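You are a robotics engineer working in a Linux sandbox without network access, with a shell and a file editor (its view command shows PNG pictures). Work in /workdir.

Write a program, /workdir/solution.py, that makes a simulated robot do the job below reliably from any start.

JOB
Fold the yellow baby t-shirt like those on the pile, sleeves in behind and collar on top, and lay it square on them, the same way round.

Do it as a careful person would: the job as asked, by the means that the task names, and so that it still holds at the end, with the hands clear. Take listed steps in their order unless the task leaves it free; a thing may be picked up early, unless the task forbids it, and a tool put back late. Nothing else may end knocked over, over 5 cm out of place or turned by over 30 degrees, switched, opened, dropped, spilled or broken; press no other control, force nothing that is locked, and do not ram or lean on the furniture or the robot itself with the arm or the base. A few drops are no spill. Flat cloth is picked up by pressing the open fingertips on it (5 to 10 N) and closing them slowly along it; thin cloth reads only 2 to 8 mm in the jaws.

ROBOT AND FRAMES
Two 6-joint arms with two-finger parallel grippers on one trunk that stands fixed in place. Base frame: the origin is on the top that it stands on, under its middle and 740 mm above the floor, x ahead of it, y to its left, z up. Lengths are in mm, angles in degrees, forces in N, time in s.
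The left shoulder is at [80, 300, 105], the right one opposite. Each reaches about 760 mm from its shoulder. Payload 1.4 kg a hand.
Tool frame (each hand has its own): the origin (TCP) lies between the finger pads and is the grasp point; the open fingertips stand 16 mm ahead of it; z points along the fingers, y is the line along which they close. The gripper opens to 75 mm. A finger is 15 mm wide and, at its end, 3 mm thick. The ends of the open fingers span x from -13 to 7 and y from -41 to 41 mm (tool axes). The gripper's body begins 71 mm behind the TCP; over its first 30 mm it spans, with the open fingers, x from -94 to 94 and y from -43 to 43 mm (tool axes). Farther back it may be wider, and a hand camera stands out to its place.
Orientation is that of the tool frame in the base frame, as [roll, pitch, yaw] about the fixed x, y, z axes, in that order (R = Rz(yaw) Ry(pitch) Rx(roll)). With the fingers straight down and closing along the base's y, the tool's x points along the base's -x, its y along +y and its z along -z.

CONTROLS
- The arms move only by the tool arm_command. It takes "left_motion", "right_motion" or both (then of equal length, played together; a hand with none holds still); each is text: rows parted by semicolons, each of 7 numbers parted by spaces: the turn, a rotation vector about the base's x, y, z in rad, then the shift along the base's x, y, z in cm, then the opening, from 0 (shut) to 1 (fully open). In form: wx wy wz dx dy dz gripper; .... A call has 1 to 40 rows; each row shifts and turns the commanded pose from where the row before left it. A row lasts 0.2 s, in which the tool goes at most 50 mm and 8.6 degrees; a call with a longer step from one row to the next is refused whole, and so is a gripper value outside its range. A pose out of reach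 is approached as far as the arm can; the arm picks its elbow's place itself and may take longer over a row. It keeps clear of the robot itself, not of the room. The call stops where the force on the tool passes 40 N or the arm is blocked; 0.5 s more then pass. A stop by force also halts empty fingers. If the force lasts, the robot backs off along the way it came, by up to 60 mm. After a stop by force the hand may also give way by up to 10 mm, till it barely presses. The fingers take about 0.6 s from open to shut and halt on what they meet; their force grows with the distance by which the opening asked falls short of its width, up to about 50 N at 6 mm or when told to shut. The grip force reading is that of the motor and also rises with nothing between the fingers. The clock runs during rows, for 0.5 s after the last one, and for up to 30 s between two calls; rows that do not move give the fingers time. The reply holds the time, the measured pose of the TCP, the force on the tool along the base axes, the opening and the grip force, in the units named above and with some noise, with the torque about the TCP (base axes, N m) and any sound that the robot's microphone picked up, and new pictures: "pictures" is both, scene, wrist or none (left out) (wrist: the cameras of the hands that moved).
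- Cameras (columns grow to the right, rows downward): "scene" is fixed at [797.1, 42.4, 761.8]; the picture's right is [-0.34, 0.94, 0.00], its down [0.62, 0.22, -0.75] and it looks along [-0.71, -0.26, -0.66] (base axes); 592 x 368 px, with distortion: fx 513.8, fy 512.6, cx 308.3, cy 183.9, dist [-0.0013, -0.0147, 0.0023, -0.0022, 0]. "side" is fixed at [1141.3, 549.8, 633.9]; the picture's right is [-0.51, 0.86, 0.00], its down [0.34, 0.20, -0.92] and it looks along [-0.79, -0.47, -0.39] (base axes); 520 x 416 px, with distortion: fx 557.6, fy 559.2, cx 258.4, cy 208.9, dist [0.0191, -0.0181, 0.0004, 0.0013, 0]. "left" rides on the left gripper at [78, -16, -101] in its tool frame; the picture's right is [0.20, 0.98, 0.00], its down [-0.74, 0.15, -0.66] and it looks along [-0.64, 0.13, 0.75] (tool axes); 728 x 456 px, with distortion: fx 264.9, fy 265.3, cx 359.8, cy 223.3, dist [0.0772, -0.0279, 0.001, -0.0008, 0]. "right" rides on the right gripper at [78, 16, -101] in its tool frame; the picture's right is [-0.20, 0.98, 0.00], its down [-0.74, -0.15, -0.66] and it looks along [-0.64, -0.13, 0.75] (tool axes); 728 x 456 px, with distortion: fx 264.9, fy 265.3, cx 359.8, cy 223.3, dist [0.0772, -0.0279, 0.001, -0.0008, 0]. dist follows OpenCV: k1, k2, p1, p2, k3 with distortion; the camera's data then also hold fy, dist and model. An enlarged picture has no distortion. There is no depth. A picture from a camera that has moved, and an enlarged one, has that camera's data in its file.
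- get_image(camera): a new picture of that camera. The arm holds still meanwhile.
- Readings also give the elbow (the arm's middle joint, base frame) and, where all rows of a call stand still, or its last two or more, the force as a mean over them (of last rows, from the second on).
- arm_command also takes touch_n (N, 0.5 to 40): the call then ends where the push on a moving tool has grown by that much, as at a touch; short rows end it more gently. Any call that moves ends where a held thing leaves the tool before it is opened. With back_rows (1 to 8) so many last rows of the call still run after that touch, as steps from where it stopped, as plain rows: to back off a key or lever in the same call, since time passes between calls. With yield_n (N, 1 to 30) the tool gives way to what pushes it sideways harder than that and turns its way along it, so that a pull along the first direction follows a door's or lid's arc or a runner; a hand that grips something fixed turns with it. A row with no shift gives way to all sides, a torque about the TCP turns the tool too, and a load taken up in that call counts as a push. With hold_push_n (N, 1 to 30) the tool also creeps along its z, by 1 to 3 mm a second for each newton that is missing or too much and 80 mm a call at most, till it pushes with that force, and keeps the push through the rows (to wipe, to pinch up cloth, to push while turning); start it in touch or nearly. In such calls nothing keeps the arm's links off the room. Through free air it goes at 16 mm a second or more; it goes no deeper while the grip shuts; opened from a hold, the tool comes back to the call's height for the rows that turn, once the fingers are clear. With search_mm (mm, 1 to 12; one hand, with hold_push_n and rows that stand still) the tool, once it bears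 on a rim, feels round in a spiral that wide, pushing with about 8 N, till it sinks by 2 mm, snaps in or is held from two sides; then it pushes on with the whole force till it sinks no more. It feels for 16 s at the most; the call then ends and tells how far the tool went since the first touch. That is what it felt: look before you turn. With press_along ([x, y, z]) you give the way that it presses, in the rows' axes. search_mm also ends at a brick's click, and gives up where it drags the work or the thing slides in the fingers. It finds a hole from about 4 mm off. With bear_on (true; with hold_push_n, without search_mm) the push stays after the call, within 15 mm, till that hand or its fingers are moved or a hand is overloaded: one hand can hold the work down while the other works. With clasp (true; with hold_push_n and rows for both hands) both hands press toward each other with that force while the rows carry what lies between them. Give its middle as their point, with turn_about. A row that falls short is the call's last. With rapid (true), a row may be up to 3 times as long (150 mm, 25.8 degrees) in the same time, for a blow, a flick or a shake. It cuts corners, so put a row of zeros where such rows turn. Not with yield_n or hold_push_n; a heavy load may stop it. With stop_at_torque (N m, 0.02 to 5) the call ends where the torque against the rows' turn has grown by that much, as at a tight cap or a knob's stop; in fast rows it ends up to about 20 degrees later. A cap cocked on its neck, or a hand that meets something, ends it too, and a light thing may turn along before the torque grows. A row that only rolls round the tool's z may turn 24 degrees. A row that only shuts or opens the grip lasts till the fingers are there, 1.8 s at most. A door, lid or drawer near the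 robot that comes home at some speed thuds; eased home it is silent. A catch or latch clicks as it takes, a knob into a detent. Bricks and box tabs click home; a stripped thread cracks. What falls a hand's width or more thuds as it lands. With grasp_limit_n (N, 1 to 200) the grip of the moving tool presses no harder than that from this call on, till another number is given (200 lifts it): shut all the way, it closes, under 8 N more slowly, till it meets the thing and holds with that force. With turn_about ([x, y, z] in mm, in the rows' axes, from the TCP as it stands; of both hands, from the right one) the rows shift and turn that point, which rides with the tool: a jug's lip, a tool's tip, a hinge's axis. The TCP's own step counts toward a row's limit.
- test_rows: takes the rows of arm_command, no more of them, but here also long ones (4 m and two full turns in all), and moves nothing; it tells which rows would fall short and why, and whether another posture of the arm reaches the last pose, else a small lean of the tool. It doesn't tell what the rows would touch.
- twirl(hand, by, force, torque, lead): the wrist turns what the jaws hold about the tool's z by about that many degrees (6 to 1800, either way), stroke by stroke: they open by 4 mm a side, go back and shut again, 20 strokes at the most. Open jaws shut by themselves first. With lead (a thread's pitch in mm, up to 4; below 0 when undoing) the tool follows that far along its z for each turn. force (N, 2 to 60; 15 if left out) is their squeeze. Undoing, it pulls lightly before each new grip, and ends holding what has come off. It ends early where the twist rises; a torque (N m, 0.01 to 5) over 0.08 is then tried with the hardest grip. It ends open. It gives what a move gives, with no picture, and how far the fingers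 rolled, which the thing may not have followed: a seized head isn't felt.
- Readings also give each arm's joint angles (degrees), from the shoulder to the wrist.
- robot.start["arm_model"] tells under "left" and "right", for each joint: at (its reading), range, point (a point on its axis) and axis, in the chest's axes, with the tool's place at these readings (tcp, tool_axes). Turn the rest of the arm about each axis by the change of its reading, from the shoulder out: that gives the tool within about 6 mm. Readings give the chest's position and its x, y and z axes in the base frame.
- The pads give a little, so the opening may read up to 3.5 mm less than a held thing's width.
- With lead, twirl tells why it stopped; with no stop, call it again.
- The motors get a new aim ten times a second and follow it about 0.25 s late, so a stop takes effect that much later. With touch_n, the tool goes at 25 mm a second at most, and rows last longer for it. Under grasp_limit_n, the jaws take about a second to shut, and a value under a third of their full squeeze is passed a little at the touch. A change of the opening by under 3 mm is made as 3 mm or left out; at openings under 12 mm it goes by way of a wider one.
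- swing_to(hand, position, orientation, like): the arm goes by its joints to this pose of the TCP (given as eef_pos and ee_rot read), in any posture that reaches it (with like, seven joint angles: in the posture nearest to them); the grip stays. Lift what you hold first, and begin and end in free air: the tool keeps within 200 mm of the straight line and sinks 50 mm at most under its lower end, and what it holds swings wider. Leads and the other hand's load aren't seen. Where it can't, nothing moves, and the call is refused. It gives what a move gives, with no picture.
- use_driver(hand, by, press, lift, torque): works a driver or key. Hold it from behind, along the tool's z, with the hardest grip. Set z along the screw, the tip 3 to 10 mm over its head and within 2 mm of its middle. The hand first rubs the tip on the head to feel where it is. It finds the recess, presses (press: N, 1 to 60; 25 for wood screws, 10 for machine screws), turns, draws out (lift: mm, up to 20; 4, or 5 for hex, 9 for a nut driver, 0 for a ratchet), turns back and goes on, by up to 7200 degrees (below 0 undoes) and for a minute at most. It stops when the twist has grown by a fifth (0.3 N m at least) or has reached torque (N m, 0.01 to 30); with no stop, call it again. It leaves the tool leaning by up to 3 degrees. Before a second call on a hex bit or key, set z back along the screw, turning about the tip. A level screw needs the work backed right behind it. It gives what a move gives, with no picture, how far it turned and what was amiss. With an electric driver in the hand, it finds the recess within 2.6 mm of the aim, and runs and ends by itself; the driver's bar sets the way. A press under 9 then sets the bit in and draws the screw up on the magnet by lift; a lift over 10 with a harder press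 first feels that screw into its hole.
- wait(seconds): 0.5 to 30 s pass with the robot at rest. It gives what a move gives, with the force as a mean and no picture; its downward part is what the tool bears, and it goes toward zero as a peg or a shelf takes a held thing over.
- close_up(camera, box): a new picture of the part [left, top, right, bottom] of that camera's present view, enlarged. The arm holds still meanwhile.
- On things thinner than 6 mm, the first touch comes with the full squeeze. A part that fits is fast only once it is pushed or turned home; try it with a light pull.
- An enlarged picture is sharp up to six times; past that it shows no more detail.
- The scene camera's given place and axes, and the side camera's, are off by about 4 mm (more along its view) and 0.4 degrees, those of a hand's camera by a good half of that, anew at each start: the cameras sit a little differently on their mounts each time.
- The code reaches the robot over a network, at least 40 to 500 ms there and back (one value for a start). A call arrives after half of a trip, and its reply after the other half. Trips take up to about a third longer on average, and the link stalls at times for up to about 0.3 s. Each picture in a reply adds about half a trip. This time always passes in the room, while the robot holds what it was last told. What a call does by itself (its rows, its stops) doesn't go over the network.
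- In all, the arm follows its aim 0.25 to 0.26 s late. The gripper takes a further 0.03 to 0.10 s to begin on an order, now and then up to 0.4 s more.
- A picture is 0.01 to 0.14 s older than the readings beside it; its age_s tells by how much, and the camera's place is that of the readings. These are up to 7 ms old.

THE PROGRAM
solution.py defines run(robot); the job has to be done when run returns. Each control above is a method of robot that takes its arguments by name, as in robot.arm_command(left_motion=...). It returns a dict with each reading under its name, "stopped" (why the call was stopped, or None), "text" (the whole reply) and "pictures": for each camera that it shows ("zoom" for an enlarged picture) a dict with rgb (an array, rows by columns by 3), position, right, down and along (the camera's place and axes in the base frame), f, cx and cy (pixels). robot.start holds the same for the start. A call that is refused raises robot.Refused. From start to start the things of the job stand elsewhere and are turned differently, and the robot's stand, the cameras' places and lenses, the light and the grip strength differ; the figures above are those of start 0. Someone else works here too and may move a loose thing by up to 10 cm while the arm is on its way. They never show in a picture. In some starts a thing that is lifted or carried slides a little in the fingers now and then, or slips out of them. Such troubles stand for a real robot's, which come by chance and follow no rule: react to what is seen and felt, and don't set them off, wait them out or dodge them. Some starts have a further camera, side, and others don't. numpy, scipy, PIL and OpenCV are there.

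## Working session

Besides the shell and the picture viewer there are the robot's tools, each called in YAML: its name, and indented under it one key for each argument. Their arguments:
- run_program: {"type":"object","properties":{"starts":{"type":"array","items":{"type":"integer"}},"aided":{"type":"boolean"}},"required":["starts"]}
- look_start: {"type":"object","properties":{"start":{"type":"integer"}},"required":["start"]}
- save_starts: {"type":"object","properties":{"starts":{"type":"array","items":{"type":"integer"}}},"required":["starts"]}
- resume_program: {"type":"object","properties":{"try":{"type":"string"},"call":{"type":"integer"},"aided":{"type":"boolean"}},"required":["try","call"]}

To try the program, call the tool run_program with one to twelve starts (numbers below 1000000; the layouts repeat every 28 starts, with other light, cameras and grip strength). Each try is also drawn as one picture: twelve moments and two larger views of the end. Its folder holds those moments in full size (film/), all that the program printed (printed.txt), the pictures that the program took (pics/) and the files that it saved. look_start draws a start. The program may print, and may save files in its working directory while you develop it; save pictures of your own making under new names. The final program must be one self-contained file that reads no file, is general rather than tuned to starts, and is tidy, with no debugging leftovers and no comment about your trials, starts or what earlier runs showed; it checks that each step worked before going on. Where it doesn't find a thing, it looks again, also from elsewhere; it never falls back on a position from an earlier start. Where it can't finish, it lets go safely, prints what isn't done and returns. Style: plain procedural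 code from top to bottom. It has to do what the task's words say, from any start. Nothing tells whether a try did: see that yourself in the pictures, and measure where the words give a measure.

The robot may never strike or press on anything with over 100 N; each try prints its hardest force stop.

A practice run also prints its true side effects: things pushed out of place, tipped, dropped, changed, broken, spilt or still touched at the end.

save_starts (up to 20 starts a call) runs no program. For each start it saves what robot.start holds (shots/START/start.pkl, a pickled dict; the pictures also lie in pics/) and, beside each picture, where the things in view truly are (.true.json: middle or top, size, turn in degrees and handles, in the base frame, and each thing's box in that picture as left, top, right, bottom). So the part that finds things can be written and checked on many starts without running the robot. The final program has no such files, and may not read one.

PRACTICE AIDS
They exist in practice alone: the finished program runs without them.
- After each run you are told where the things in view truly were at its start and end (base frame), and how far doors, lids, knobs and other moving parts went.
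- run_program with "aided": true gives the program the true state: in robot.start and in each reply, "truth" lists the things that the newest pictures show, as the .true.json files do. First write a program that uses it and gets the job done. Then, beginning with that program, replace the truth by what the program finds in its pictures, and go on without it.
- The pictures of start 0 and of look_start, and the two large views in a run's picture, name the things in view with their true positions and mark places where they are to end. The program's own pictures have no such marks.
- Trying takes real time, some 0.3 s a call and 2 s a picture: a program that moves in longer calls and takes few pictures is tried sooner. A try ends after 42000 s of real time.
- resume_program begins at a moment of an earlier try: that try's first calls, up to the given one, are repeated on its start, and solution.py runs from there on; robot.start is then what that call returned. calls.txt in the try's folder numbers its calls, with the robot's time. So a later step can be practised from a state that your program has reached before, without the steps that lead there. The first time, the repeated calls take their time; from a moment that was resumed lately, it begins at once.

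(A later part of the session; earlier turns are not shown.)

```bash
cd /workdir; cat src/act.py src/main0.py src/dbg.py
```

```text
# ---------------------------------------------------------------- planning a pinch and a carry

SCOOP = 0.2  # this tilt for each mm of cloth sets the outer finger on the table while the inner one is on the cloth
PINCH = 2  # the number of the stop at which the fingers close
# Releases, as steps of (back against the hand's tilt, up, share of that tilt, opening).
BRUSH_OFF = (0.0, 0.0, 1.0, 24.0), (8.0, 2.0, 1.0, 40.0), (18.0, 10.0, 0.6, 56.0), (8.0, 70.0, 0.6, 56.0)
SLIP_OFF = (0.0, 0.0, 1.0, 24.0), (0.0, 2.0, 1.0, 30.0), (7.0, 10.0, 1.0, 36.0), (35.0, 55.0, 1.0, 36.0)
LIFT_OFF = (0.0, 0.0, 1.0, 16.0), (0.0, 2.0, 1.0, 26.0), (3.0, 10.0, 1.0, 28.0), (15.0, 55.0, 0.7, 32.0)
SIDE_OFF = (0.0, 0.0, 1.0, 14.0), (2.0, 2.0, 1.0, 20.0), (14.0, 12.0, 1.0, 22.0), (30.0, 55.0, 0.7, 26.0)
STAND_OFF = (0.0, 0.0, 1.0, 0.0), (0.0, 5.0, 1.0, 0.0), (0.0, 20.0, 1.0, 0.0), (0.0, 75.0, 1.0, 0.0)


def stop(xy, z, turn=0.0, tilt=(0.0, 0.0)):
    """A place of the fingertips, with the hand's turn since the pinch and its wished tilt."""
    return [xy[0], xy[1], z, turn, *tilt]


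def floor_at(spot):
    return PILE_HEIGHT * (np.abs(into(state["pile"], spot)) < state["pile size"] / 2).all()


def action(spots, inwards, ways, release, opening=44.0, slack=25.0, thick=10.0, edge=True):
    """A job for each spot: pinch there, closing along inward give or take slack, carry along the stops of way, and release.

    With edge the inner finger is set on the spot; without, the fingers close on it from the two sides.
    """
    stops = [np.array([stop(spot, floor_at(spot) + z) for spot in spots]) for z in (thick + 65.0, thick + 14.0, 0.0, 14.0)]
    marks = [PINCH]
    for goal in np.swapaxes(np.array(ways, float), 0, 1):
        count = max(length((goal - stops[-1])[:, :3]).max() / 146.0, np.abs(goal - stops[-1])[:, 3].max() / 25.0)
        stops += list(np.linspace(stops[-1], goal, int(count) + 2)[1:])
        marks.append(len(stops) - 1)
    openings = np.r_[opening * (np.arange(len(stops)) <= PINCH), [step[3] for step in release]]
    stops += [goal + [stop(-back * unit(tilt), rise, 0.0, (share - 1.0) * tilt) for tilt in goal[:, 4:]] for back, rise, share, _ in release]
    return [dict(number=i, spot=np.asarray(spots[i], float), end=goal[i, :2], inward=unit(inwards[i]), stops=own, marks=marks,
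                 opening=opening, openings=openings, slack=slack, thick=thick, edge=edge) for i, own in enumerate(np.swapaxes(stops, 0, 1))]


def yaw_for(hand, job, sense):
    way = bearing(hand, job["spot"])
    return way + wrap(heading(job["inward"]) - 90.0 * (sense + 1 - job["edge"]) - way)


def slant_of(sense, angles):
    yaw, lean, tilt = np.moveaxis(angles, -1, 0)
    return lean[..., None] * toward(yaw) + sense * tilt[..., None] * toward(yaw + 90.0)


def route_for(job, sense, angles):
    """A hand's places and axes for its (yaw, lean, tilt) at each stop."""
    axes = tool_axes(angles[..., 0], slant_of(sense, angles))
    places = tcp_for(job["stops"][:, :3], axes, job["openings"])
    places[..., :PINCH + 1, :2] -= sense * toward(angles[..., :PINCH + 1, 0] + 90.0) * job["edge"] * job["opening"] / 2.0
    return places, axes


def awkwardness(hand, job, sense, angles):
    stops, (yaw, lean, tilt) = job["stops"], np.moveaxis(angles, -1, 0)
    twist = yaw - stops[:, 3]
    steady = np.r_[0.3, 1.0, 1.5, 0.3, np.full(len(stops) - 5, 0.12)]
    return np.concatenate([0.02 * lean, 0.02 * tilt, 0.05 * lean[..., [PINCH]],
                           0.15 * ((slant_of(sense, angles) * unit(stops[:, 4:])).sum(-1) - length(stops[:, 4:])),
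                           0.08 * (yaw[..., [PINCH]] - yaw_for(hand, job, sense)), 0.05 * (twist[..., -8:] - twist[..., [PINCH]]),
                           *(steady * np.diff(angle) for angle in (twist, lean, tilt))], -1)


def planned(jobs, senses):
    """The plan for these jobs of the hands with the least awkward angles that leave the arms room, or None."""
    count = len(next(iter(jobs.values()))["stops"])
    if len(jobs) == 2 and unit((jobs["left"]["stops"] - jobs["right"]["stops"])[:, :2])[:, 1].min() < -0.75:
        return None
    start, free = np.zeros((2, count, len(jobs), 3))
    for i, (hand, job) in enumerate(jobs.items()):
        ways, yaw = bearing(hand, job["stops"]), yaw_for(hand, job, senses[i])
        if abs(yaw - ways[PINCH]) > 112.0 + job["slack"]:
            return None
        rolls = np.clip(yaw + job["stops"][:, 3] - ways, -100.0, 100.0)
        start[:, i], free[:, i] = np.c_[ways + rolls, 20.0 * toward(-rolls) * [1.0, senses[i]]], (min(3.0 * job["slack"], 100.0), 80.0, 80.0)
        start[PINCH, i], free[PINCH, i] = (yaw, 10.0, SCOOP * job["thick"] * job["edge"]), (job["slack"], 37.0, 0.1)

    def routes(x):
        return {hand: route_for(jobs[hand], senses[i], x.reshape(*x.shape[:-1], *start.shape)[..., i, :]) for i, hand in enumerate(jobs)}

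    def room(x):
        own, balls = zip(*(room_for(hand, *route) for hand, route in routes(x).items()))
        apart = gaps(*balls, *(arm_balls(hand, PARKED[hand]) for hand in HANDS if hand not in jobs))
        return np.concatenate([*own, (apart - state["apart"]) / 2.0], -1)

    def cramped(x):
        return 2.0 * np.maximum(0.0, 5.5 - room(x))

    def awkward(x):
        angles = x.reshape(*x.shape[:-1], *start.shape)
        return np.concatenate([awkwardness(hand, jobs[hand], senses[i], angles[..., i, :]) for i, hand in enumerate(jobs)], -1)

    def slopes(x):
        by_stop = cramped(x + 0.01 * np.tile(np.eye(start[0].size), count)) - cramped(x)
        return np.vstack([block_diag(*np.moveaxis(by_stop, 0, -1)), (awkward(x + 0.01 * np.eye(len(x))) - awkward(x)).T]) / 0.01

    fit = least_squares(lambda x: np.r_[cramped(x).ravel(), awkward(x)], start.ravel(), slopes,
                        ((start - free).ravel(), (start + free).ravel()), ftol=3e-3, max_nfev=40)
    note_why(list(jobs), senses, round(fit.cost), room(fit.x).min(1).round(), room(fit.x).argmin(1))
    for hand, (places, axes) in routes(fit.x).items():
        tips = places[PINCH] + (FINGERTIPS + np.outer(SIDES, [0.0, jobs[hand]["opening"] / 2, 0.0])) @ axes[PINCH].T
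        if clear_of_things(tips).min() < 15.0 and not floor_at(jobs[hand]["spot"]):
            return None
    return dict(cost=fit.cost, jobs=jobs, senses=senses, routes=routes(fit.x)) if room(fit.x).min() > 1.5 else None


def first_plan(actions, most=np.inf, orders=None):
    """The best plan, with the hands in one of these orders or in any, for the first of these actions that has one; else None."""
    for jobs in actions:
        plans = [planned(dict(zip(hands, jobs)), senses) for hands in orders or itertools.permutations(HANDS, len(jobs))
                 for senses in itertools.product(SIDES, repeat=len(jobs))]
        plans = [plan for plan in plans if plan and plan["cost"] < most]
        if plans:
            return min(plans, key=lambda plan: plan["cost"])
    return None


def replanned(plan, actions):
    """The plan for the first of these actions that the hands can do with the same grips; else None."""
    plans = (planned({hand: jobs[job["number"]] for hand, job in plan["jobs"].items()}, plan["senses"]) for jobs in actions)
    return next(filter(None, plans), None)


# ---------------------------------------------------------------- pinching and carrying

def holds(hand):
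    return width(hand) > 1.0 and state["last"][hand + "_grip_force"] > 3.5


def let_go(hands):
    poses = {hand: pose(hand) for hand in hands}
    move({hand: [(p + (rise + 22.0 * abs(axes[2, 1])) * UP, axes, 44.0) for rise in (0.0, 2.0, 30.0)] for hand, (p, axes) in poses.items()})


def pinch(jobs, routes, deeper):
    """Presses the open fingertips on the cloth and closes them along it."""
    def over(hand, shift):
        places, axes = routes[hand]
        return places[PINCH] + shift + at(deeper * jobs[hand]["inward"], 0.0), axes[PINCH], jobs[hand]["opening"]

    if not (move({hand: [over(hand, (job["thick"] + 14.0) * UP)] for hand, job in jobs.items()})
            and move({hand: [over(hand, at(0.8 * lag(hand), z)) for z in (14.0, 0.0)] for hand in jobs})):
        return
    rows = {}
    for hand, job in jobs.items():
        wide, count = job["opening"], round(job["opening"] / 12.0)
        along = at(routes[hand][1][PINCH, :, 1], 0.0)
        along *= 1.0 if along[:2] @ job["inward"] > 0 else -1.0
        rows[hand] = [(np.zeros(3), 0.5 * along * side, wide) for side in (-1, 1) * 2]
        rows[hand] += [(np.zeros(3), (0.45 * wide / count if job["edge"] and i < count else 1.2 * (-1) ** i) * along,
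                        max(0.0, 1.0 - (i + 1) / count) * wide) for i in range(count + 1)]
    if not send(rows, hold_push_n=9.0, press_along=[0, 0, -1]):
        move({hand: [(pose(hand)[0] + rise * UP, pose(hand)[1], 0.0) for rise in (1.0, 2.0, 3.0)] for hand in jobs})


def approach(plan, mask):
    """Goes over the plan's spots; tells whether the shirt still lies as in mask."""
    jobs = plan["jobs"].values()
    keep(plan, mask)
    goals = {hand: joints_for(hand, places[0], axes[0])[0] for hand, (places, axes) in plan["routes"].items()}
    cameras = views_from({**PARKED, **goals}, max(job["opening"] for job in jobs))
    height = floor_at(points_of(mask).mean(0)) + 0.6 * max(job["thick"] for job in jobs)
    state["moved"] = has_moved(mask, cameras, height) and not state.get("moved")
    say("MOVED" * int(state["moved"]))
    return not state["moved"]


def grab(plan, mask):
    """Pinches the plan's spots; tells whether all hands hold."""
    jobs, routes = plan["jobs"], plan["routes"]
    if not approach(plan, mask):
        return False
    for deeper in (0.0, 5.0, -3.0):
        pinch(jobs, routes, deeper)
        jobs = {hand: job for hand, job in jobs.items() if not holds(hand)}
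        if not jobs:
            state["apart"] = APART
            return True
        say("MISSED", *jobs)
        let_go(jobs)
    let_go(routes)
    return False


def stops_of(plan, first, last):
    """The numbers of the stops that lead from one stop of the action's way to another; 0 is the pinch."""
    marks = next(iter(plan["jobs"].values()))["marks"]
    return list(range(marks[first] + 1, marks[last] + 1))


def paths_of(plan, numbers):
    return {hand: [(places[i], axes[i], plan["jobs"][hand]["openings"][i]) for i in numbers] for hand, (places, axes) in plan["routes"].items()}


def carry(plan, first=0, last=-1, **options):
    """Carries the cloth along a part of the way, also if some of it slips out; tells whether all hands still hold it."""
    routes, numbers = plan["routes"], stops_of(plan, first, last)
    for attempt in range(4):
        if not numbers or move(paths_of(plan, numbers), **options):
            return all(map(holds, routes))
        nearest = np.argmin(sum(length(places[numbers] - pose(hand)[0]) for hand, (places, _) in routes.items()))
        numbers = numbers[nearest + 1:]
    return False


def finish(plan, first=0):
    """Carries the cloth to the end of the way and lets go; tells whether it was held till then."""
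    held = carry(plan, first)
    if not move(paths_of(plan, range(-4, 0))):
        let_go(plan["routes"])
    say("  held", held)
    return held


def slide(mask, spots, ends):
    """Presses the shut fingers on two spots of the shirt and slides it over the table till they are at ends."""
    plan = first_plan([action(spots, ends - spots, [[stop(end, 0.0)] for end in ends], STAND_OFF, 0.0, slack=90.0, edge=False)])
    if plan and approach(plan, mask):
        move(paths_of(plan, [PINCH - 1]))
        move(paths_of(plan, [PINCH]))
        if move(paths_of(plan, [PINCH] * 4 + [-4]), speed=14.0, hold_push_n=5.0, press_along=[0, 0, -1]):
            move(paths_of(plan, [-2, -1]))
        else:
            let_go(HANDS)


def run(robot):
    begin(robot)
    try:
        if not (calibrate() or calibrate()):
            raise Failed("the hands' cameras cannot be calibrated on the arms' base plates")
        find_table()
        while True:
            packet = fold(*flatten())
            if packet and stack(*packet):
                print("The t-shirt lies folded on the pile.")
                break
    except Failed as failure:
        for hand in filter(holds, HANDS):
            let_go([hand])
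        print("Not done:", failure)
    say("END", state["steps"], int(time.time() - T0))

import time, pickle, json, traceback
np.set_printoptions(precision=0, suppress=True, linewidth=200)
T0 = time.time()
def say(*a):
    if a == ('',): return
    with open('log.txt', 'a') as f: print(*[round(float(x), 2) if isinstance(x, (float, np.floating)) else x for x in a], file=f)
def log(rows, options, r):
    s = ' | '.join('%s %s lag%s F%s w%.1f/%d' % (h[0], np.round(pose(h)[0] + pose(h)[1] @ FINGERTIPS).astype(int), np.round(lag(h)).astype(int), np.round(r[h + '_wrist_force']).astype(int), width(h), r[h + '_grip_force']) for h in rows)
    keys = tuple(k + ':' for k in r if 'reach' not in k and 'sound' not in k) + ('left joints allow', 'right joints allow')
    extra = [l for l in r['text'].split('\n') if l.strip() and not l.startswith(keys)]
    say('  t%.1f real%.0f n%d %s %s %s' % (r['time_s'], time.time() - T0, len(next(iter(rows.values()))), s, 'PUSH' * ('hold_push_n' in options), ('!! ' + ' '.join(extra)[:300]) * bool(extra)))
    note(r)
def note(r):
    for t in r.get('truth', []) or []:
        if t['name'] == 'baby t-shirt': state['truth'] = t
def note_why(*a): state['why'] = state.get('why', [])[-30:] + [a]
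def why():
    for w in state.pop('why', []): say('WHY', *w)
def merged(cameras):
    out = np.zeros(CELLS + (3,))
    for c in cameras[::-1]:
        rgb, seen = top_view(c); out[seen] = rgb[seen]
    out[(state['clear'] > 1) & (state['clear'] < 2.5)] = (0, 2, 2)
    return out
def shown(rgb, mask=None, marks=()):
    im = np.clip(rgb * 125, 0, 255).astype(np.uint8).copy()
    if mask is not None: im[mask & ~grown(mask, -1)] = (255, 0, 255)
    for k, m in enumerate(marks):
        c = cell(m); cv2.circle(im, (int(c[1]), int(c[0])), 5, [(255, 0, 0), (0, 0, 255), (0, 255, 0), (0, 255, 255), (255, 255, 255), (0, 0, 0)][k % 6], -1)
    (x0, y0), (x1, y1) = cell([60, -440]), cell([540, 240])
    return im[x0:x1, y0:y1][::-1, ::-1]
def keep_views(tag, cameras, **more):
    n = state['kept'] = state.get('kept', 0) + (tag != 'held'); name = 'top%02d_%s' % (n, tag) if tag != 'held' else 'held%02d_%04d' % (n, state['last']['time_s'])
    pickle.dump(dict(cameras=cameras, state={k: v for k, v in state.items() if k not in ('robot', 'last', 'why', 'cameras', 'clear')}, taken=np.packbits(state['clear'] < 1), time=state['last']['time_s'], **more), open(name + '.pkl', 'wb'))
    return name
LIMIT = 3400
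def keep_cameras(cameras):
    state['cameras'] = cameras
    if time.time() - T0 > LIMIT: raise Failed('practice time is up')
def keep(plan, mask):
    tag = [f.name for f in traceback.extract_stack() if f.name not in ('keep', 'approach', 'grab', 'lay', '<listcomp>')][-1] if plan else 'end'; jobs = [plan['jobs'][h] for h in HANDS if h in plan['jobs']] if plan else []
    name = keep_views(tag, state['cameras'], plan=plan)
    cv2.imwrite(name + '.png', shown(merged(state['cameras']), mask, [j['spot'] for j in jobs] + [j['end'] for j in jobs])[:, :, ::-1])
    t = state.get('truth')
    say('KEPT', name, 't', state['last']['time_s'], 'area', int(mask.sum()), 'cost', plan and round(plan['cost']), t and [np.round(t[k]).astype(int).tolist() for k in ('own_corners', 'neck', 'top_z')] or '')
def zoom(point, size, cam='side'):
    if cam not in state['robot'].start['pictures'] and state['robot'].start['time_s'] < 1: cam = 'scene'
    c = look(cam); u, v = project(c, point); r = size / 2 * c['lens'][0, 0] / length(point - c['position']); h, w = c['rgb'].shape[:2]
    u, v = np.clip(u, r * 1.25, w - r * 1.25), np.clip(v, r, h - r)
    return state['robot'].close_up(camera=cam, box=[int(u - r * 1.25), int(v - r), int(u + r * 1.25), int(v + r)])
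```

```bash
cd /workdir; cat src/mot.py src/vis.py
```

```text
# ---------------------------------------------------------------- moving

PARKED = {"left": np.array([25.0, -20.0, 75.0, 85.0, 0.0, -40.0]),
          "right": np.array([-25.0, -20.0, 75.0, 85.0, 0.0, 40.0])}
SURVEY = {"left": np.array([-27.0, 7.0, 33.0, 88.0, -30.0, -105.0]),
          "right": np.array([-6.0, -9.0, 63.0, 88.0, 52.0, 88.0])}
ASIDE = {"left": np.array([27.0, -32.0, 73.0, 92.0, -24.0, -105.0]),
         "right": np.array([-40.0, -18.0, 72.0, 90.0, -27.0, -105.0])}
OUTWARD = {"left": np.array([50.0, -23.0, 74.0, 92.0, -24.0, -63.0]),
           "right": np.array([-69.0, -23.0, 74.0, 92.0, 24.0, 63.0])}
JAW = 75.0
APART = 14.0  # the least gap between the two arms


def offset(hand, p, axes, sign):
    """The pose to which the joints' offsets (sign 1) or their reverse (sign -1) take this one."""
    q = joints_for(hand, p, axes)[0]
    points, turns = arm_points(hand, np.array([q, q + sign * state["errors"][hand][JOINT_OFFSETS]]))
    return p + points[1, -1] - points[0, -1], turns[1] @ turns[0].T @ axes


def as_read(hand, p, axes):
    p, axes = offset(hand, p, axes, -1)
    return p - state["errors"][hand][FOOT_SHIFT], axes


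def reading(hand, reply=None):
    reply = reply or state["last"]
    return (np.array(reply[hand + "_eef_pos"], float),
            Rotation.from_euler("xyz", reply[hand + "_ee_rot"], degrees=True).as_matrix())


def pose(hand, reply=None):
    p, axes = reading(hand, reply)
    return offset(hand, p + state["errors"][hand][FOOT_SHIFT], axes, 1)


def lag(hand):
    """From where the hand has come to rest to where it is commanded."""
    return state["aim"][hand][0] - reading(hand)[0]


def joints(hand):
    return joints_for(hand, *pose(hand))[0]


def width(hand):
    return state["last"][hand + "_width"]


def begin(robot):
    state.clear()
    state.update(robot=robot, last=robot.start, farthest=FARTHEST, clear=np.full(CELLS, 999.0), grey={}, held=[], least=np.inf, steps=0,
                 apart=APART)
    state["errors"] = {hand: 0.0 * USUAL_ERRORS for hand in HANDS}
    state["aim"] = {hand: reading(hand) for hand in HANDS}
    state["opening"] = {hand: JAW if width(hand) > 20 else 0.0 for hand in HANDS}


def send(rows, **options):
    """Plays each hand's rows of (turn, shift, opening); tells whether all of them ran."""
    text = {hand + "_motion": "; ".join(" ".join("%.4f" % v for v in [*turn, *(shift / 10.0), opening / JAW])
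                                        for turn, shift, opening in steps) for hand, steps in rows.items()}
    reply = state["last"] = state["robot"].arm_command(**text, **options)
    state["apart"] += 1.5 * ("the other arm" in reply["text"])
    whole = not reply["stopped"] and "out of reach" not in reply["text"]
    for hand, steps in rows.items():
        p, axes = state["aim"][hand]
        for turn, shift, opening in steps:
            p, axes = p + shift, Rotation.from_rotvec(turn).as_matrix() @ axes
        if "hold_push_n" in options:
            p = at(p, reading(hand)[0][2] - 5.0)
        state["aim"][hand] = (p, axes) if whole else reading(hand)
        state["opening"][hand] = opening if whole or width(hand) > 12.0 else 0.0
    log(rows, options, reply)
    return whole


def move(paths, speed=48.0, rest=0, pictures="none", **options):
    """Takes each hand through its (position, axes, opening); both reach their n-th one together."""
    turn_step = 0.0029 * max(speed, 50.0)
    now = dict(state["aim"])
    rows = {hand: [] for hand in paths}
    for goals in zip(*paths.values()):
        legs = {}
        for hand, (p, axes, opening) in zip(paths, goals):
            p, axes = as_read(hand, p, axes)
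            legs[hand] = turn_between(now[hand][1], axes), p - now[hand][0], opening
            now[hand] = p, axes
        count = max(max(length(turn) / turn_step, length(shift) / speed) for turn, shift, _ in legs.values())
        count = max(1, int(np.ceil(count)))
        for hand, (turn, shift, opening) in legs.items():
            rows[hand] += [(turn / count, shift / count, opening)] * count
    for steps in rows.values():
        steps += [(np.zeros(3), np.zeros(3), steps[-1][2])] * rest
    total = len(next(iter(rows.values())))
    if speed > 50.0:
        options["rapid"] = True
    return all(send({hand: steps[first:first + 40] for hand, steps in rows.items()},
                    pictures=pictures if first + 40 >= total else "none", **options) for first in range(0, total, 40))


def sweep(stations):
    """The joint angles of both arms in small steps through these stations."""
    steps = {hand: [] for hand in HANDS}
    for start, end in zip(stations, stations[1:]):
        longest = 0.0
        for hand in HANDS:
            points, axes = arm_points(hand, np.linspace(start[hand], end[hand], 9))
            turns = Rotation.from_matrix(axes[1:] @ np.swapaxes(axes[:-1], 1, 2)).magnitude()
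            longest = max(longest, 8 * length(np.diff(points[:, -1], axis=0)).max() / 85.0, 8 * turns.max() / 0.24)
        for hand in HANDS:
            steps[hand] += list(np.linspace(start[hand], end[hand], int(longest) + 2)[1:])
    return {hand: np.array(q) for hand, q in steps.items()}


def swing_path(goals):
    """A way for both arms to these joint angles (a hand with none stays) that keeps them clear of each other."""
    start = {hand: joints(hand) for hand in HANDS}
    end = {**start, **goals}
    detours = [[], *([{**start, hand: end[hand]}] for hand in HANDS), *([{**start, hand: PARKED[hand]},
               {**end, hand: PARKED[hand]}] for hand in HANDS), [PARKED]]
    found = []
    for detour in detours:
        steps = sweep([start, *detour, end])
        apart = gaps(*(arm_balls(hand, steps[hand]) for hand in HANDS)).min(-1)
        found.append((min(apart.min() - min(apart[-1], APART + 6.0), 0.0), -len(apart), steps))
    steps = max(found, key=lambda way: way[:2])[2]
    return {hand: [(points[-1], axes) for points, axes in zip(*arm_points(hand, steps[hand]))] for hand in HANDS}


def swing(goals, opening=0.0, **options):
    """Moves the arms through free air to these joint angles, and sets the opening at the end."""
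    for attempt in range(4):
        paths = {hand: [(*step, opening if i >= len(path) - 3 else state["opening"][hand]) for i, step in enumerate(path)]
                 for hand, path in swing_path(goals).items()}
        if move(paths, speed=100.0, **options):
            return
        for hand in HANDS:
            points, axes = arm_points(hand, joints(hand) + [7.0 * SIDE[hand], -1.5 * attempt, -2.0, 0.0, 0.0, 0.0])
            move({hand: [(points[-1], axes, JAW / 2)]})
    raise Failed("the arms do not get to where they are sent")

# ---------------------------------------------------------------- cameras

def camera_from(picture, hand=None, reply=None):
    """A picture with its camera's data; a hand's camera is put where the calibrated arm holds it."""
    left, _, right = np.linalg.svd(np.array([picture["right"], picture["down"], picture["along"]], float))
    f = float(picture["f"])
    camera = dict(rgb=picture["rgb"], position=np.array(picture["position"], float), axes=left @ right, hand=hand,
                  lens=np.array([[f, 0, picture["cx"]], [0, picture.get("fy", f), picture["cy"]], [0, 0, 1.0]]),
                  dist=np.array(picture.get("dist", np.zeros(5)), float))
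    if hand:
        p, axes = reading(hand, reply)
        true_p, true_axes = pose(hand, reply)
        errors = state["errors"][hand]
        turn = true_axes @ Rotation.from_rotvec(errors[CAMERA_TURN], degrees=True).as_matrix() @ axes.T
        camera.update(position=true_p + true_axes @ (axes.T @ (camera["position"] - p) + errors[CAMERA_SHIFT]),
                      axes=camera["axes"] @ turn.T, tool=(true_p, true_axes), opening=(reply or state["last"])[hand + "_width"])
    return camera


def look(name):
    return camera_from(state["robot"].get_image(camera=name)["pictures"][name], name if name in HANDS else None)


def project(camera, points):
    local = (np.asarray(points, float) - camera["position"]) @ camera["axes"].T
    depth = np.maximum(local[..., 2], 1e-3)
    x, y = local[..., 0] / depth, local[..., 1] / depth
    k1, k2, p1, p2 = camera["dist"][:4]
    r2 = x * x + y * y
    scale = 1 + k1 * r2 + k2 * r2 * r2
    lens = camera["lens"]
    u = lens[0, 0] * (x * scale + 2 * p1 * x * y + p2 * (r2 + 2 * x * x)) + lens[0, 2]
    v = lens[1, 1] * (y * scale + p1 * (r2 + 2 * y * y) + 2 * p2 * x * y) + lens[1, 2]
    return np.where(((depth > 1) & (r2 < 3.0))[..., None], np.stack([u, v], -1), -1e4)


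def rays(camera, pixels):
    flat = cv2.undistortPointsIter(np.asarray(pixels, float).reshape(-1, 1, 2), camera["lens"], camera["dist"],
                                   None, None, (cv2.TERM_CRITERIA_COUNT, 30, 0)).reshape(-1, 2)
    ways = np.c_[flat, np.ones(len(flat))] @ camera["axes"]
    return ways / np.linalg.norm(ways, axis=1, keepdims=True)


def own_hand_mask(camera):
    """The pixels in which a hand's camera sees its own gripper."""
    mask = np.zeros(camera["rgb"].shape[:2], np.uint8)
    if camera["hand"]:
        p, axes = camera["tool"]
        half = camera["opening"] / 2.0
        parts = [[(x, y, -62.0) for x in (-90.0, 4.0) for y in (-56.0 - half / 3, 56.0 + half / 3)]
                 + [(x, y, -90.0) for x in (-20.0, 2.0) for y in (-50.0, 50.0)]]
        for side in (-1.0, 1.0):
            parts.append([(x, side * (half + y), z) for x, y, z in
                          ((9, -1, 18), (9, 4, 18), (-14, -1, 18), (-14, 4, 18), (10, -1, -55), (10, 32, -55),
                           (-60, -1, -70), (-60, 32, -70), (10, 9, -8))])
        for part in parts:
            pixels = project(camera, p + np.array(part) @ axes.T)
            cv2.fillConvexPoly(mask, cv2.convexHull(pixels[pixels[:, 0] > -5e3].astype(np.int32)), 1)
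    return cv2.dilate(mask, disc(5)) > 0


def cameras_in(reply):
    return [camera_from(picture, name if name in HANDS else None, reply) for name, picture in reply["pictures"].items()]


def views_from(goals, opening=0.0):
    """The hands' pictures at these joint angles. At rest in free air the readings also refine the commanded poses."""
    swing(goals, opening, rest=2, pictures="wrist")
    for hand, (p, axes) in state["aim"].items():
        state["aim"][hand] = p - lag(hand) / 2, Rotation.from_rotvec(turn_between(axes, reading(hand)[1]) / 2).as_matrix() @ axes
    return cameras_in(state["last"])


def disc(radius):
    return cv2.getStructuringElement(cv2.MORPH_ELLIPSE, (2 * radius + 1, 2 * radius + 1))


# ---------------------------------------------------------------- calibration on the holes in the arms' base plates

HOLES = np.array([[(60.0 + x, middle + y, 2.0) for x in (-20, 20) for y in (-20, 20)] for middle in (-370, -230, 230, 370)])
PLATE_VIEWS = np.array([(20, -14, 105, 84, -31, -63), (10, 13, 78, 91, -41, -76), (11, -20, 115, 83, 34, 73),
                        (-35, 2, 96, 87, -40, 19), (-41, -9, 89, 81, -4, 25), (-60, -30, 102, 61, -23, 35),
                        (-69, -33, 117, 44, 4, 43), (-55, -12, 108, 84, 38, 75), (-70, -24, 97, 90, 2, 95),
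                        (-65, -19, 39, 92, 7, 65)], float)


def holes_in(camera, square):
    """The places and pixels, as rows, of those holes of a square of four that show as bright dots."""
    corner = square.mean(0) - [85.0, 85.0, 0.0]
    pixels = project(camera, corner + np.stack(np.indices((171, 171, 1)), -1)[:, :, 0]).astype(np.float32)
    light = np.log(camera["rgb"].mean(2, dtype=np.float32) + 5.0)
    light = cv2.GaussianBlur(cv2.remap(light, pixels, None, cv2.INTER_LINEAR, borderValue=9.0), (0, 0), 1.2)
    contrast = light - cv2.dilate(light, disc(7) - np.pad(disc(6), 1))
    dots = []
    for i, j in np.argwhere(((contrast > 0.06) & (light == cv2.dilate(light, disc(4))))[4:-4, 4:-4]):
        dot = np.maximum(light[i:i + 9, j:j + 9] - (light - 0.6 * contrast)[i + 4, j + 4], 0.0)
        dots.append(corner + at(np.add(ndimage.center_of_mass(dot), (i, j)), 0.0))
    dots, found = np.array(dots), []
    for dot, hole in itertools.product(dots, square):
        off = length((square - hole + dot)[:, None] - dots)
        near = off.min(1) < 5.0
        if near.sum() > max(len(found), 1 + (length(dot - hole) > 8.0) + (length(dot - hole) > 20.0)):
            found = np.c_[square, project(camera, dots[off.argmin(1)])][near]
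    return list(found)


def calibrate():
    """Finds each arm's errors; tells whether they explain the pictures."""
    replies = []
    for postures in (*({"left": q, "right": q * [-1, 1, 1, 1, -1, -1]} for q in PLATE_VIEWS), SURVEY, ASIDE):
        views_from(postures)
        replies.append(state["last"])

    def cameras(hand):
        return [camera_from(reply["pictures"][hand], hand, reply) for reply in replies]

    def misses(shares, hand, seen):
        state["errors"][hand] = shares * USUAL_ERRORS
        return np.vstack([project(camera, holes[:, :3]) - holes[:, 3:] for camera, holes in zip(cameras(hand), seen)])

    def softened(shares, hand, seen, tolerance):
        off = misses(shares, hand, seen)
        return np.r_[(off / 0.7 / (1.0 + (length(off)[:, None] / tolerance) ** 2) ** 0.4).ravel(), shares]

    good = True
    for hand in HANDS:
        fits = []
        for pitch, roll in itertools.product((0.0, -1.3, 1.3), (0.0, -1.2, 1.2)):
            shares = np.r_[0.0, 0.0, 0.0, pitch, 0.0, roll, pitch, np.zeros(8)]
            for tolerance in (20.0, 8.0, 4.0, 2.5):
                seen = [np.reshape([hole for square in HOLES for hole in holes_in(camera, square)], (-1, 5)) for camera in cameras(hand)]
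                shares = least_squares(softened, shares, args=(hand, seen, tolerance), max_nfev=25).x
            close = length(misses(shares, hand, seen)) < 3.0
            fits.append((close.sum(), close.mean(), state["errors"][hand]))
            if close.sum() >= 42 and close.mean() > 0.9:
                break
        count, share, state["errors"][hand] = max(fits, key=lambda fit: fit[:2])
        say("calibrated", hand, [int(fit[0]) for fit in fits], share, state["errors"][hand].round(1).tolist())
        good &= count >= 28 and share > 0.8
    return good
```

```bash
cd /workdir; cat src/top.py src/fit.py
```

```text
# ---------------------------------------------------------------- the table seen from above

def cell(xy):
    return tuple(np.clip(np.round(np.asarray(xy)[..., :2] - CORNER).astype(int), 0, np.array(CELLS) - 1).T)


def points_of(mask):
    return np.argwhere(mask) + CORNER


def grown(mask, radius):
    change = cv2.dilate if radius > 0 else cv2.erode
    return change(mask.astype(np.uint8), disc(abs(radius))) > 0


def distance_to(mask):
    return cv2.distanceTransform((~mask).astype(np.uint8), cv2.DIST_L2, 5).clip(0.0, 999.0).astype(float)


def largest(mask):
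    labels, count = ndimage.label(mask)
    return labels == 1 + np.argmax(np.bincount(labels.ravel())[1:]) if count else mask


def robot_mask(camera):
    """The pixels in which the arms or the mast may hide the table."""
    mask = own_hand_mask(camera).astype(np.uint8)
    groups = [(np.linspace([0, 0, 20], [0, 0, 800], 40), np.r_[48, 45, 42, 35, np.full(36, 26.0)])]
    for hand in HANDS:
        centres, radii = arm_balls(hand, joints(hand))
        count = 15 if hand == camera["hand"] else None
        groups.append((centres[:count], np.clip(radii[:count], 26.0, 44.0)))
    around = np.array([toward(a) for a in range(0, 360, 30)])
    for centres, radii in groups:
        for centre, radius in zip(centres, radii):
            way = unit(centre - camera["position"])
            across = unit(np.cross(way, [0.3, 0.5, 0.8]))
            rim = project(camera, centre + radius * around @ np.array([across, np.cross(way, across)]))
            if (rim[:, 0] > -5e3).all():
                cv2.fillConvexPoly(mask, rim.astype(np.int32), 1)
    return mask > 0


def top_view(camera, height=6.0):
    """The picture drawn onto a level plane, its colours as multiples of the table's grey, and what is seen of it."""
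    if "hidden" not in camera:
        camera["hidden"] = robot_mask(camera)
    grid = np.stack([*np.meshgrid(CORNER[0] + np.arange(0, CELLS[0], 4) + 1.5, CORNER[1] + np.arange(0, CELLS[1], 4) + 1.5,
                                  indexing="ij"), np.full((CELLS[0] // 4, CELLS[1] // 4), height)], -1)
    pixels = project(camera, grid).astype(np.float32)
    pixels = np.nan_to_num(cv2.resize(np.where(pixels < -5e3, np.nan, pixels), CELLS[::-1]), nan=-1e4)
    rgb = cv2.remap(camera["rgb"], pixels, None, cv2.INTER_LINEAR).astype(np.float32) + 1.0
    clear = np.pad(~camera["hidden"][3:-3, 3:-3], 3).astype(np.uint8)
    seen = cv2.remap(clear, pixels, None, cv2.INTER_NEAREST) > 0
    if "grey" not in camera:
        (x0, y0), (x1, y1) = cell([100, -600]), cell([400, 450])
        sample = rgb[x0:x1:4, y0:y1:4][seen[x0:x1:4, y0:y1:4]]
        known = state["grey"].get(camera["hand"], np.full(3, 128.0))
        warmth = np.log(sample[:, 1] / sample[:, 2] * known[2] / known[1])
        if camera["hand"] not in state["grey"] and len(sample):
            warmth -= np.percentile(warmth, 15)
        table = sample[(np.abs(warmth) < 0.07) & (sample[:, 0] > 0.55 * known[0])]
        camera["grey"] = np.median(table[table[:, 0] < 1.3 * np.percentile(table[:, 0], 15)], axis=0) if len(table) > 500 else known
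    return rgb / camera["grey"], seen


def is_yellow(rgb):
    return (rgb[..., 1] > 1.52 * rgb[..., 2]) & (rgb[..., 0] > 0.85 * rgb[..., 1]) & (rgb[..., 0] > 0.12)


def cloth_in(camera, height):
    """The shirt's cells in a camera's top view, with its print, and the cells that the camera sees."""
    rgb, seen = top_view(camera, height)
    yellow = is_yellow(rgb) & seen
    between = distance_to(distance_to(yellow) > 30.0) > 30.0
    return ndimage.binary_fill_holes(grown(grown(yellow | (between & (rgb[..., 2] > min(1.3, 245.0 / camera["grey"][2]))), 3), -3)) & seen, seen


def has_moved(mask, cameras, height):
    """Whether the cameras see the shirt clearly beside the place that mask gives."""
    views = [cloth_in(camera, height) for camera in cameras]
    votes = sum(2.0 * cloth - seen for cloth, seen in views)[::3, ::3].astype(np.float32)
    misfit = votes.clip(0.0).sum() - cv2.matchTemplate(np.pad(votes, 40), mask[::3, ::3].astype(np.float32), cv2.TM_CCORR)
    say("  gone", 3 * (np.array(np.unravel_index(misfit.argmin(), misfit.shape)) - 40), int(misfit.min()), int(misfit[39:42, 39:42].min()))
    return misfit.min() < 0.6 * misfit[39:42, 39:42].min() - 60.0


def shirt_mask(cameras, height=8.0):
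    """Where the shirt is in all cameras that see the place; the first two give its outline."""
    some, every = np.zeros(CELLS, bool), np.ones(CELLS, bool)
    for i, camera in enumerate(cameras):
        cloth, seen = cloth_in(camera, height)
        some |= cloth
        every &= (cloth if i < 2 else grown(cloth, 4)) | ~seen
    return ndimage.binary_fill_holes(largest(grown(grown(some & every, -2), 2)))


# ---------------------------------------------------------------- shapes

# The flat t-shirt as (u, v): u runs from the hem to the collar, v from the middle to the side.
SHIRT_LENGTH, HALF_WIDTH = 325.0, 122.0
SIDES = (1.0, -1.0)
PILE_HEIGHT = 40.0
CLEAR_COLLAR = 0.7


def box(frame, u, v):
    """The cells between these limits of a frame's two coordinates."""
    corners = out_of(frame, [(u[0], v[0]), (u[1], v[0]), (u[1], v[1]), (u[0], v[1])]) - CORNER
    return cv2.fillConvexPoly(np.zeros(CELLS, np.uint8), np.round(8 * corners[:, ::-1]).astype(np.int32), 1, shift=3) > 0


def extent(mask, frame, axis, place):
    """The least and the greatest coordinate of the mask along one axis of the frame, at this place on the other."""
    points = into(frame, points_of(mask))
    off = np.abs(points[:, 1 - axis] - place)
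    return np.percentile(points[off < off.min() + 5.0, axis], [0.3, 99.7])


def edge_at(mask, frame, u, side):
    return (side * extent(mask, frame, 1, u)).max()


def corners_of(mask):
    """The outline's corners on the table, counter-clockwise: (point, direction into the cloth, angle)."""
    rim = max(cv2.findContours(mask.astype(np.uint8), cv2.RETR_EXTERNAL, cv2.CHAIN_APPROX_NONE)[0], key=len)
    rim = ndimage.gaussian_filter1d(rim[:, 0, ::-1] + CORNER, 2.0, axis=0, mode="wrap")
    before, after = unit(np.roll(rim, 40, 0) - rim), unit(np.roll(rim, -40, 0) - rim)
    angles = (heading(before) - heading(after)) % 360.0
    sharpest = (angles == ndimage.minimum_filter1d(angles, 61, mode="wrap")) & (angles < 150.0)
    return [(rim[i], unit(before[i] + after[i]), angles[i]) for i in np.flatnonzero(sharpest & (rim[:, 0] < state["edge"] + 8.0))]


def hem_in(mask, held):
    """The frame in the middle of an end that is as wide, straight and square as the hem, or None.

    An end between the places where the hands have let go needs to fit less well.
    """
    found = []
    for (a, _, one), (b, _, other) in itertools.permutations(corners_of(mask), 2):
        if abs(length(a - b) / 2 - HALF_WIDTH + 8.0) < 18.0 and max(abs(one - 93.0), abs(other - 93.0)) < 35.0:
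            frame = frame_at((a + b) / 2, heading(b - a) + 90.0)
            bends = [extent(mask, frame, 0, v)[0] for v in (-75.0, -25.0, 25.0, 75.0)]
            sides = [edge_at(mask, frame, u, side) - HALF_WIDTH + 4.0 for u in (35.0, 75.0) for side in SIDES]
            slope, start = np.polyfit((-75.0, -25.0, 25.0, 75.0), bends, 1)
            known = len(held) == 2 and length(np.mean(held, 0) - frame[0]) < 50.0
            found.append((max(np.abs(bends).max(), 0.7 * np.abs(sides).max()) - 8.0 * known,
                          frame_at(out_of(frame, (start, 0.0)), heading(frame[1][0]) - np.degrees(slope))))
    misfit, frame = min(found, key=lambda hem: hem[0], default=(np.inf, None))
    return frame if misfit < 20.0 and mask.sum() > 42000 else None


def neck_in(mask, frame):
    """How far beside the axis of the hem's frame the middle between the collar's two points lies."""
    ends = ndimage.grey_closing([extent(mask, frame, 0, v)[1] for v in np.arange(-84.0, 85.0, 2.0)], 13)
    peaks = 2.0 * ends[7:-7] - ends[:-14] - ends[14:]
    return 2.0 * np.argmax(peaks[:-42] + peaks[42:]) - 28.0


def print_area(camera, mask, height):
    """How much of the white print on the chest shows."""
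    rgb, seen = top_view(camera, height)
    return (grown(mask, -3) & seen & ~is_yellow(rgb) & (rgb[..., 1] > 0.9)).sum()


def is_face_up(cameras, mask, hem):
    """Whether the body shows its print or, with the shoulders turned over onto it, these show no front neckline."""
    if extent(mask, hem, 0, 0.0)[1] < SHIRT_LENGTH - 60.0:
        return collar_in(cameras[:2], mask, 15.0, heading(-hem[1][0]) + np.array([-20.0, 0.0, 20.0]))[1] < CLEAR_COLLAR
    return print_area(cameras[0], mask, 6.0) > 600


def table_edge(camera):
    """How far ahead the table's grey top ends."""
    rgb, seen = top_view(camera, 0.0)
    (x0, y0), (_, y1) = cell([350.0, -300.0]), cell([350.0, 40.0])
    grey = np.abs(np.log(rgb[..., 0] / rgb[..., 2])) < 0.18
    bare = seen & ~is_yellow(rgb)
    other = (bare & ~grey)[x0:, y0:y1].sum(1) > (bare & grey)[x0:, y0:y1].sum(1) + 10
    return min(350.0 + np.argmax(np.r_[other, True]), FARTHEST)


def basket_cells(camera):
    """The cells within a bright rim that stands on the table."""
    rgb, seen = top_view(camera, 54.0)
    light = np.log(cv2.GaussianBlur(rgb[..., 0], (0, 0), 2.0))
    rim = (cv2.morphologyEx(light, cv2.MORPH_GRADIENT, disc(4)) > 0.18) & (light > 0.15)
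    rim &= grown(seen, -6) & (distance_to(cloth_in(camera, 54.0)[0]) > 10.0)
    rim[cell([state["edge"] - 45.0, 0.0])[0]:] = False
    found = np.zeros(CELLS, bool)
    labels, count = ndimage.label(distance_to(rim) < 24.0)
    for label in range(1, count + 1):
        hull = cv2.convexHull(cv2.findNonZero((rim & (labels == label)).astype(np.uint8)))
        if cv2.contourArea(hull) > 6000:
            inside = cv2.fillConvexPoly(np.zeros(CELLS, np.uint8), hull, 1) > 0
            found |= inside & (1.015 < np.median(rgb[inside, 0] / rgb[inside, 1]) < 1.15)
    return found


def pile_cells(camera):
    """The cells of the pile's pale green top in a camera's view, and those in which it would show."""
    rgb, seen = top_view(camera, PILE_HEIGHT - 12.0)
    red, green, blue = np.moveaxis(cv2.GaussianBlur(rgb, (0, 0), 1.5), -1, 0)
    seen = seen & ~grown(is_yellow(rgb), 5)
    return grown(grown((green > 1.04 * red) & (green > 1.04 * blue) & (green > 0.5) & seen, -3), 3), seen


def fitted_box(votes, size, frame, inertia=0.0):
    """The frame near this one in which a box of that size gathers the most votes; each mm or degree of change costs inertia."""
    def cost(x):
        return inertia * length(x - start) - votes[box(frame_at(x[:2], x[2]), *np.outer(size, (-0.5, 0.5)))].sum()

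    start = np.r_[frame[0], heading(frame[1][0])]
    simplex = start + np.vstack([np.zeros(3), np.diag([15.0, 15.0, 5.0])])
    fit = minimize(cost, start, method="Nelder-Mead", options=dict(initial_simplex=simplex, xatol=0.3, fatol=10.0))
    return frame_at(fit.x[:2], fit.x[2])


def pile_in(camera):
    """The frame in the middle of the pile, pointing to its collar, and its length and width; None unless all of it shows."""
    found, seen = pile_cells(camera)
    found = ndimage.binary_fill_holes(largest(grown(grown(found, 6), -6)))
    if not 15000 < found.sum() < 36000 or (grown(found, 4) & ~seen).sum() > 300:
        return None
    middle, _, turn = cv2.minAreaRect(points_of(found).astype(np.float32))
    light = cv2.GaussianBlur(np.log(top_view(camera, PILE_HEIGHT - 2.0)[0].sum(2)), (0, 0), 2.0)
    grooves = np.maximum(cv2.morphologyEx(light, cv2.MORPH_BLACKHAT, disc(11)) - 0.03, 1e-6) * grown(found, -12)
    collar = heading(ndimage.center_of_mass(grooves) + CORNER - middle)
    frame = frame_at(middle, turn + 90.0 * np.round(wrap(collar - turn) / 90.0))
    size = np.sqrt(12.0) * into(frame, points_of(found)).std(0)
    return fitted_box(2.0 * found - 1.0, size, frame), size


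def arc(radius, facing, span):
    """A filter that averages over an arc about its middle."""
    kernel = np.zeros((121, 121), np.float32)
    np.add.at(kernel, tuple(np.round(60 + radius * toward(facing + np.linspace(-span, span, 200))).astype(int).T), 1 / 200)
    return kernel


def collar_in(cameras, mask, height, facings):
    """The frame in the middle of a front neckline within the mask, pointing away from the chest, and how clear it is."""
    (x0, y0), (x1, y1) = cell(points_of(mask).min(0) - 20.0), cell(points_of(mask).max(0) + 20.0)
    found = []
    for camera in cameras:
        rgb, seen = top_view(camera, height)
        light = cv2.GaussianBlur(np.log(rgb[x0:x1, y0:y1, :2].sum(2)), (0, 0), 1.0)
        lines = np.clip(cv2.morphologyEx(light, cv2.MORPH_BLACKHAT, disc(5)) / 0.12, 0.0, 1.0) * (grown(mask, -2) & seen)[x0:x1, y0:y1]
        thick = cv2.GaussianBlur(cv2.dilate(lines, disc(1)), (0, 0), 1.0)
        for facing in facings:
            seam = arc(50.5, facing + 180.0, 80.0) + 0.4 * arc(38.5, facing + 180.0, 80.0) - arc(60.0, facing + 180.0, 80.0)
            score = cv2.filter2D(thick, -1, seam, borderType=cv2.BORDER_CONSTANT)
            found.append((frame_at(CORNER + (x0, y0) + np.unravel_index(score.argmax(), score.shape), facing), score.max()))
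    return max(found, key=lambda collar: collar[1])
```

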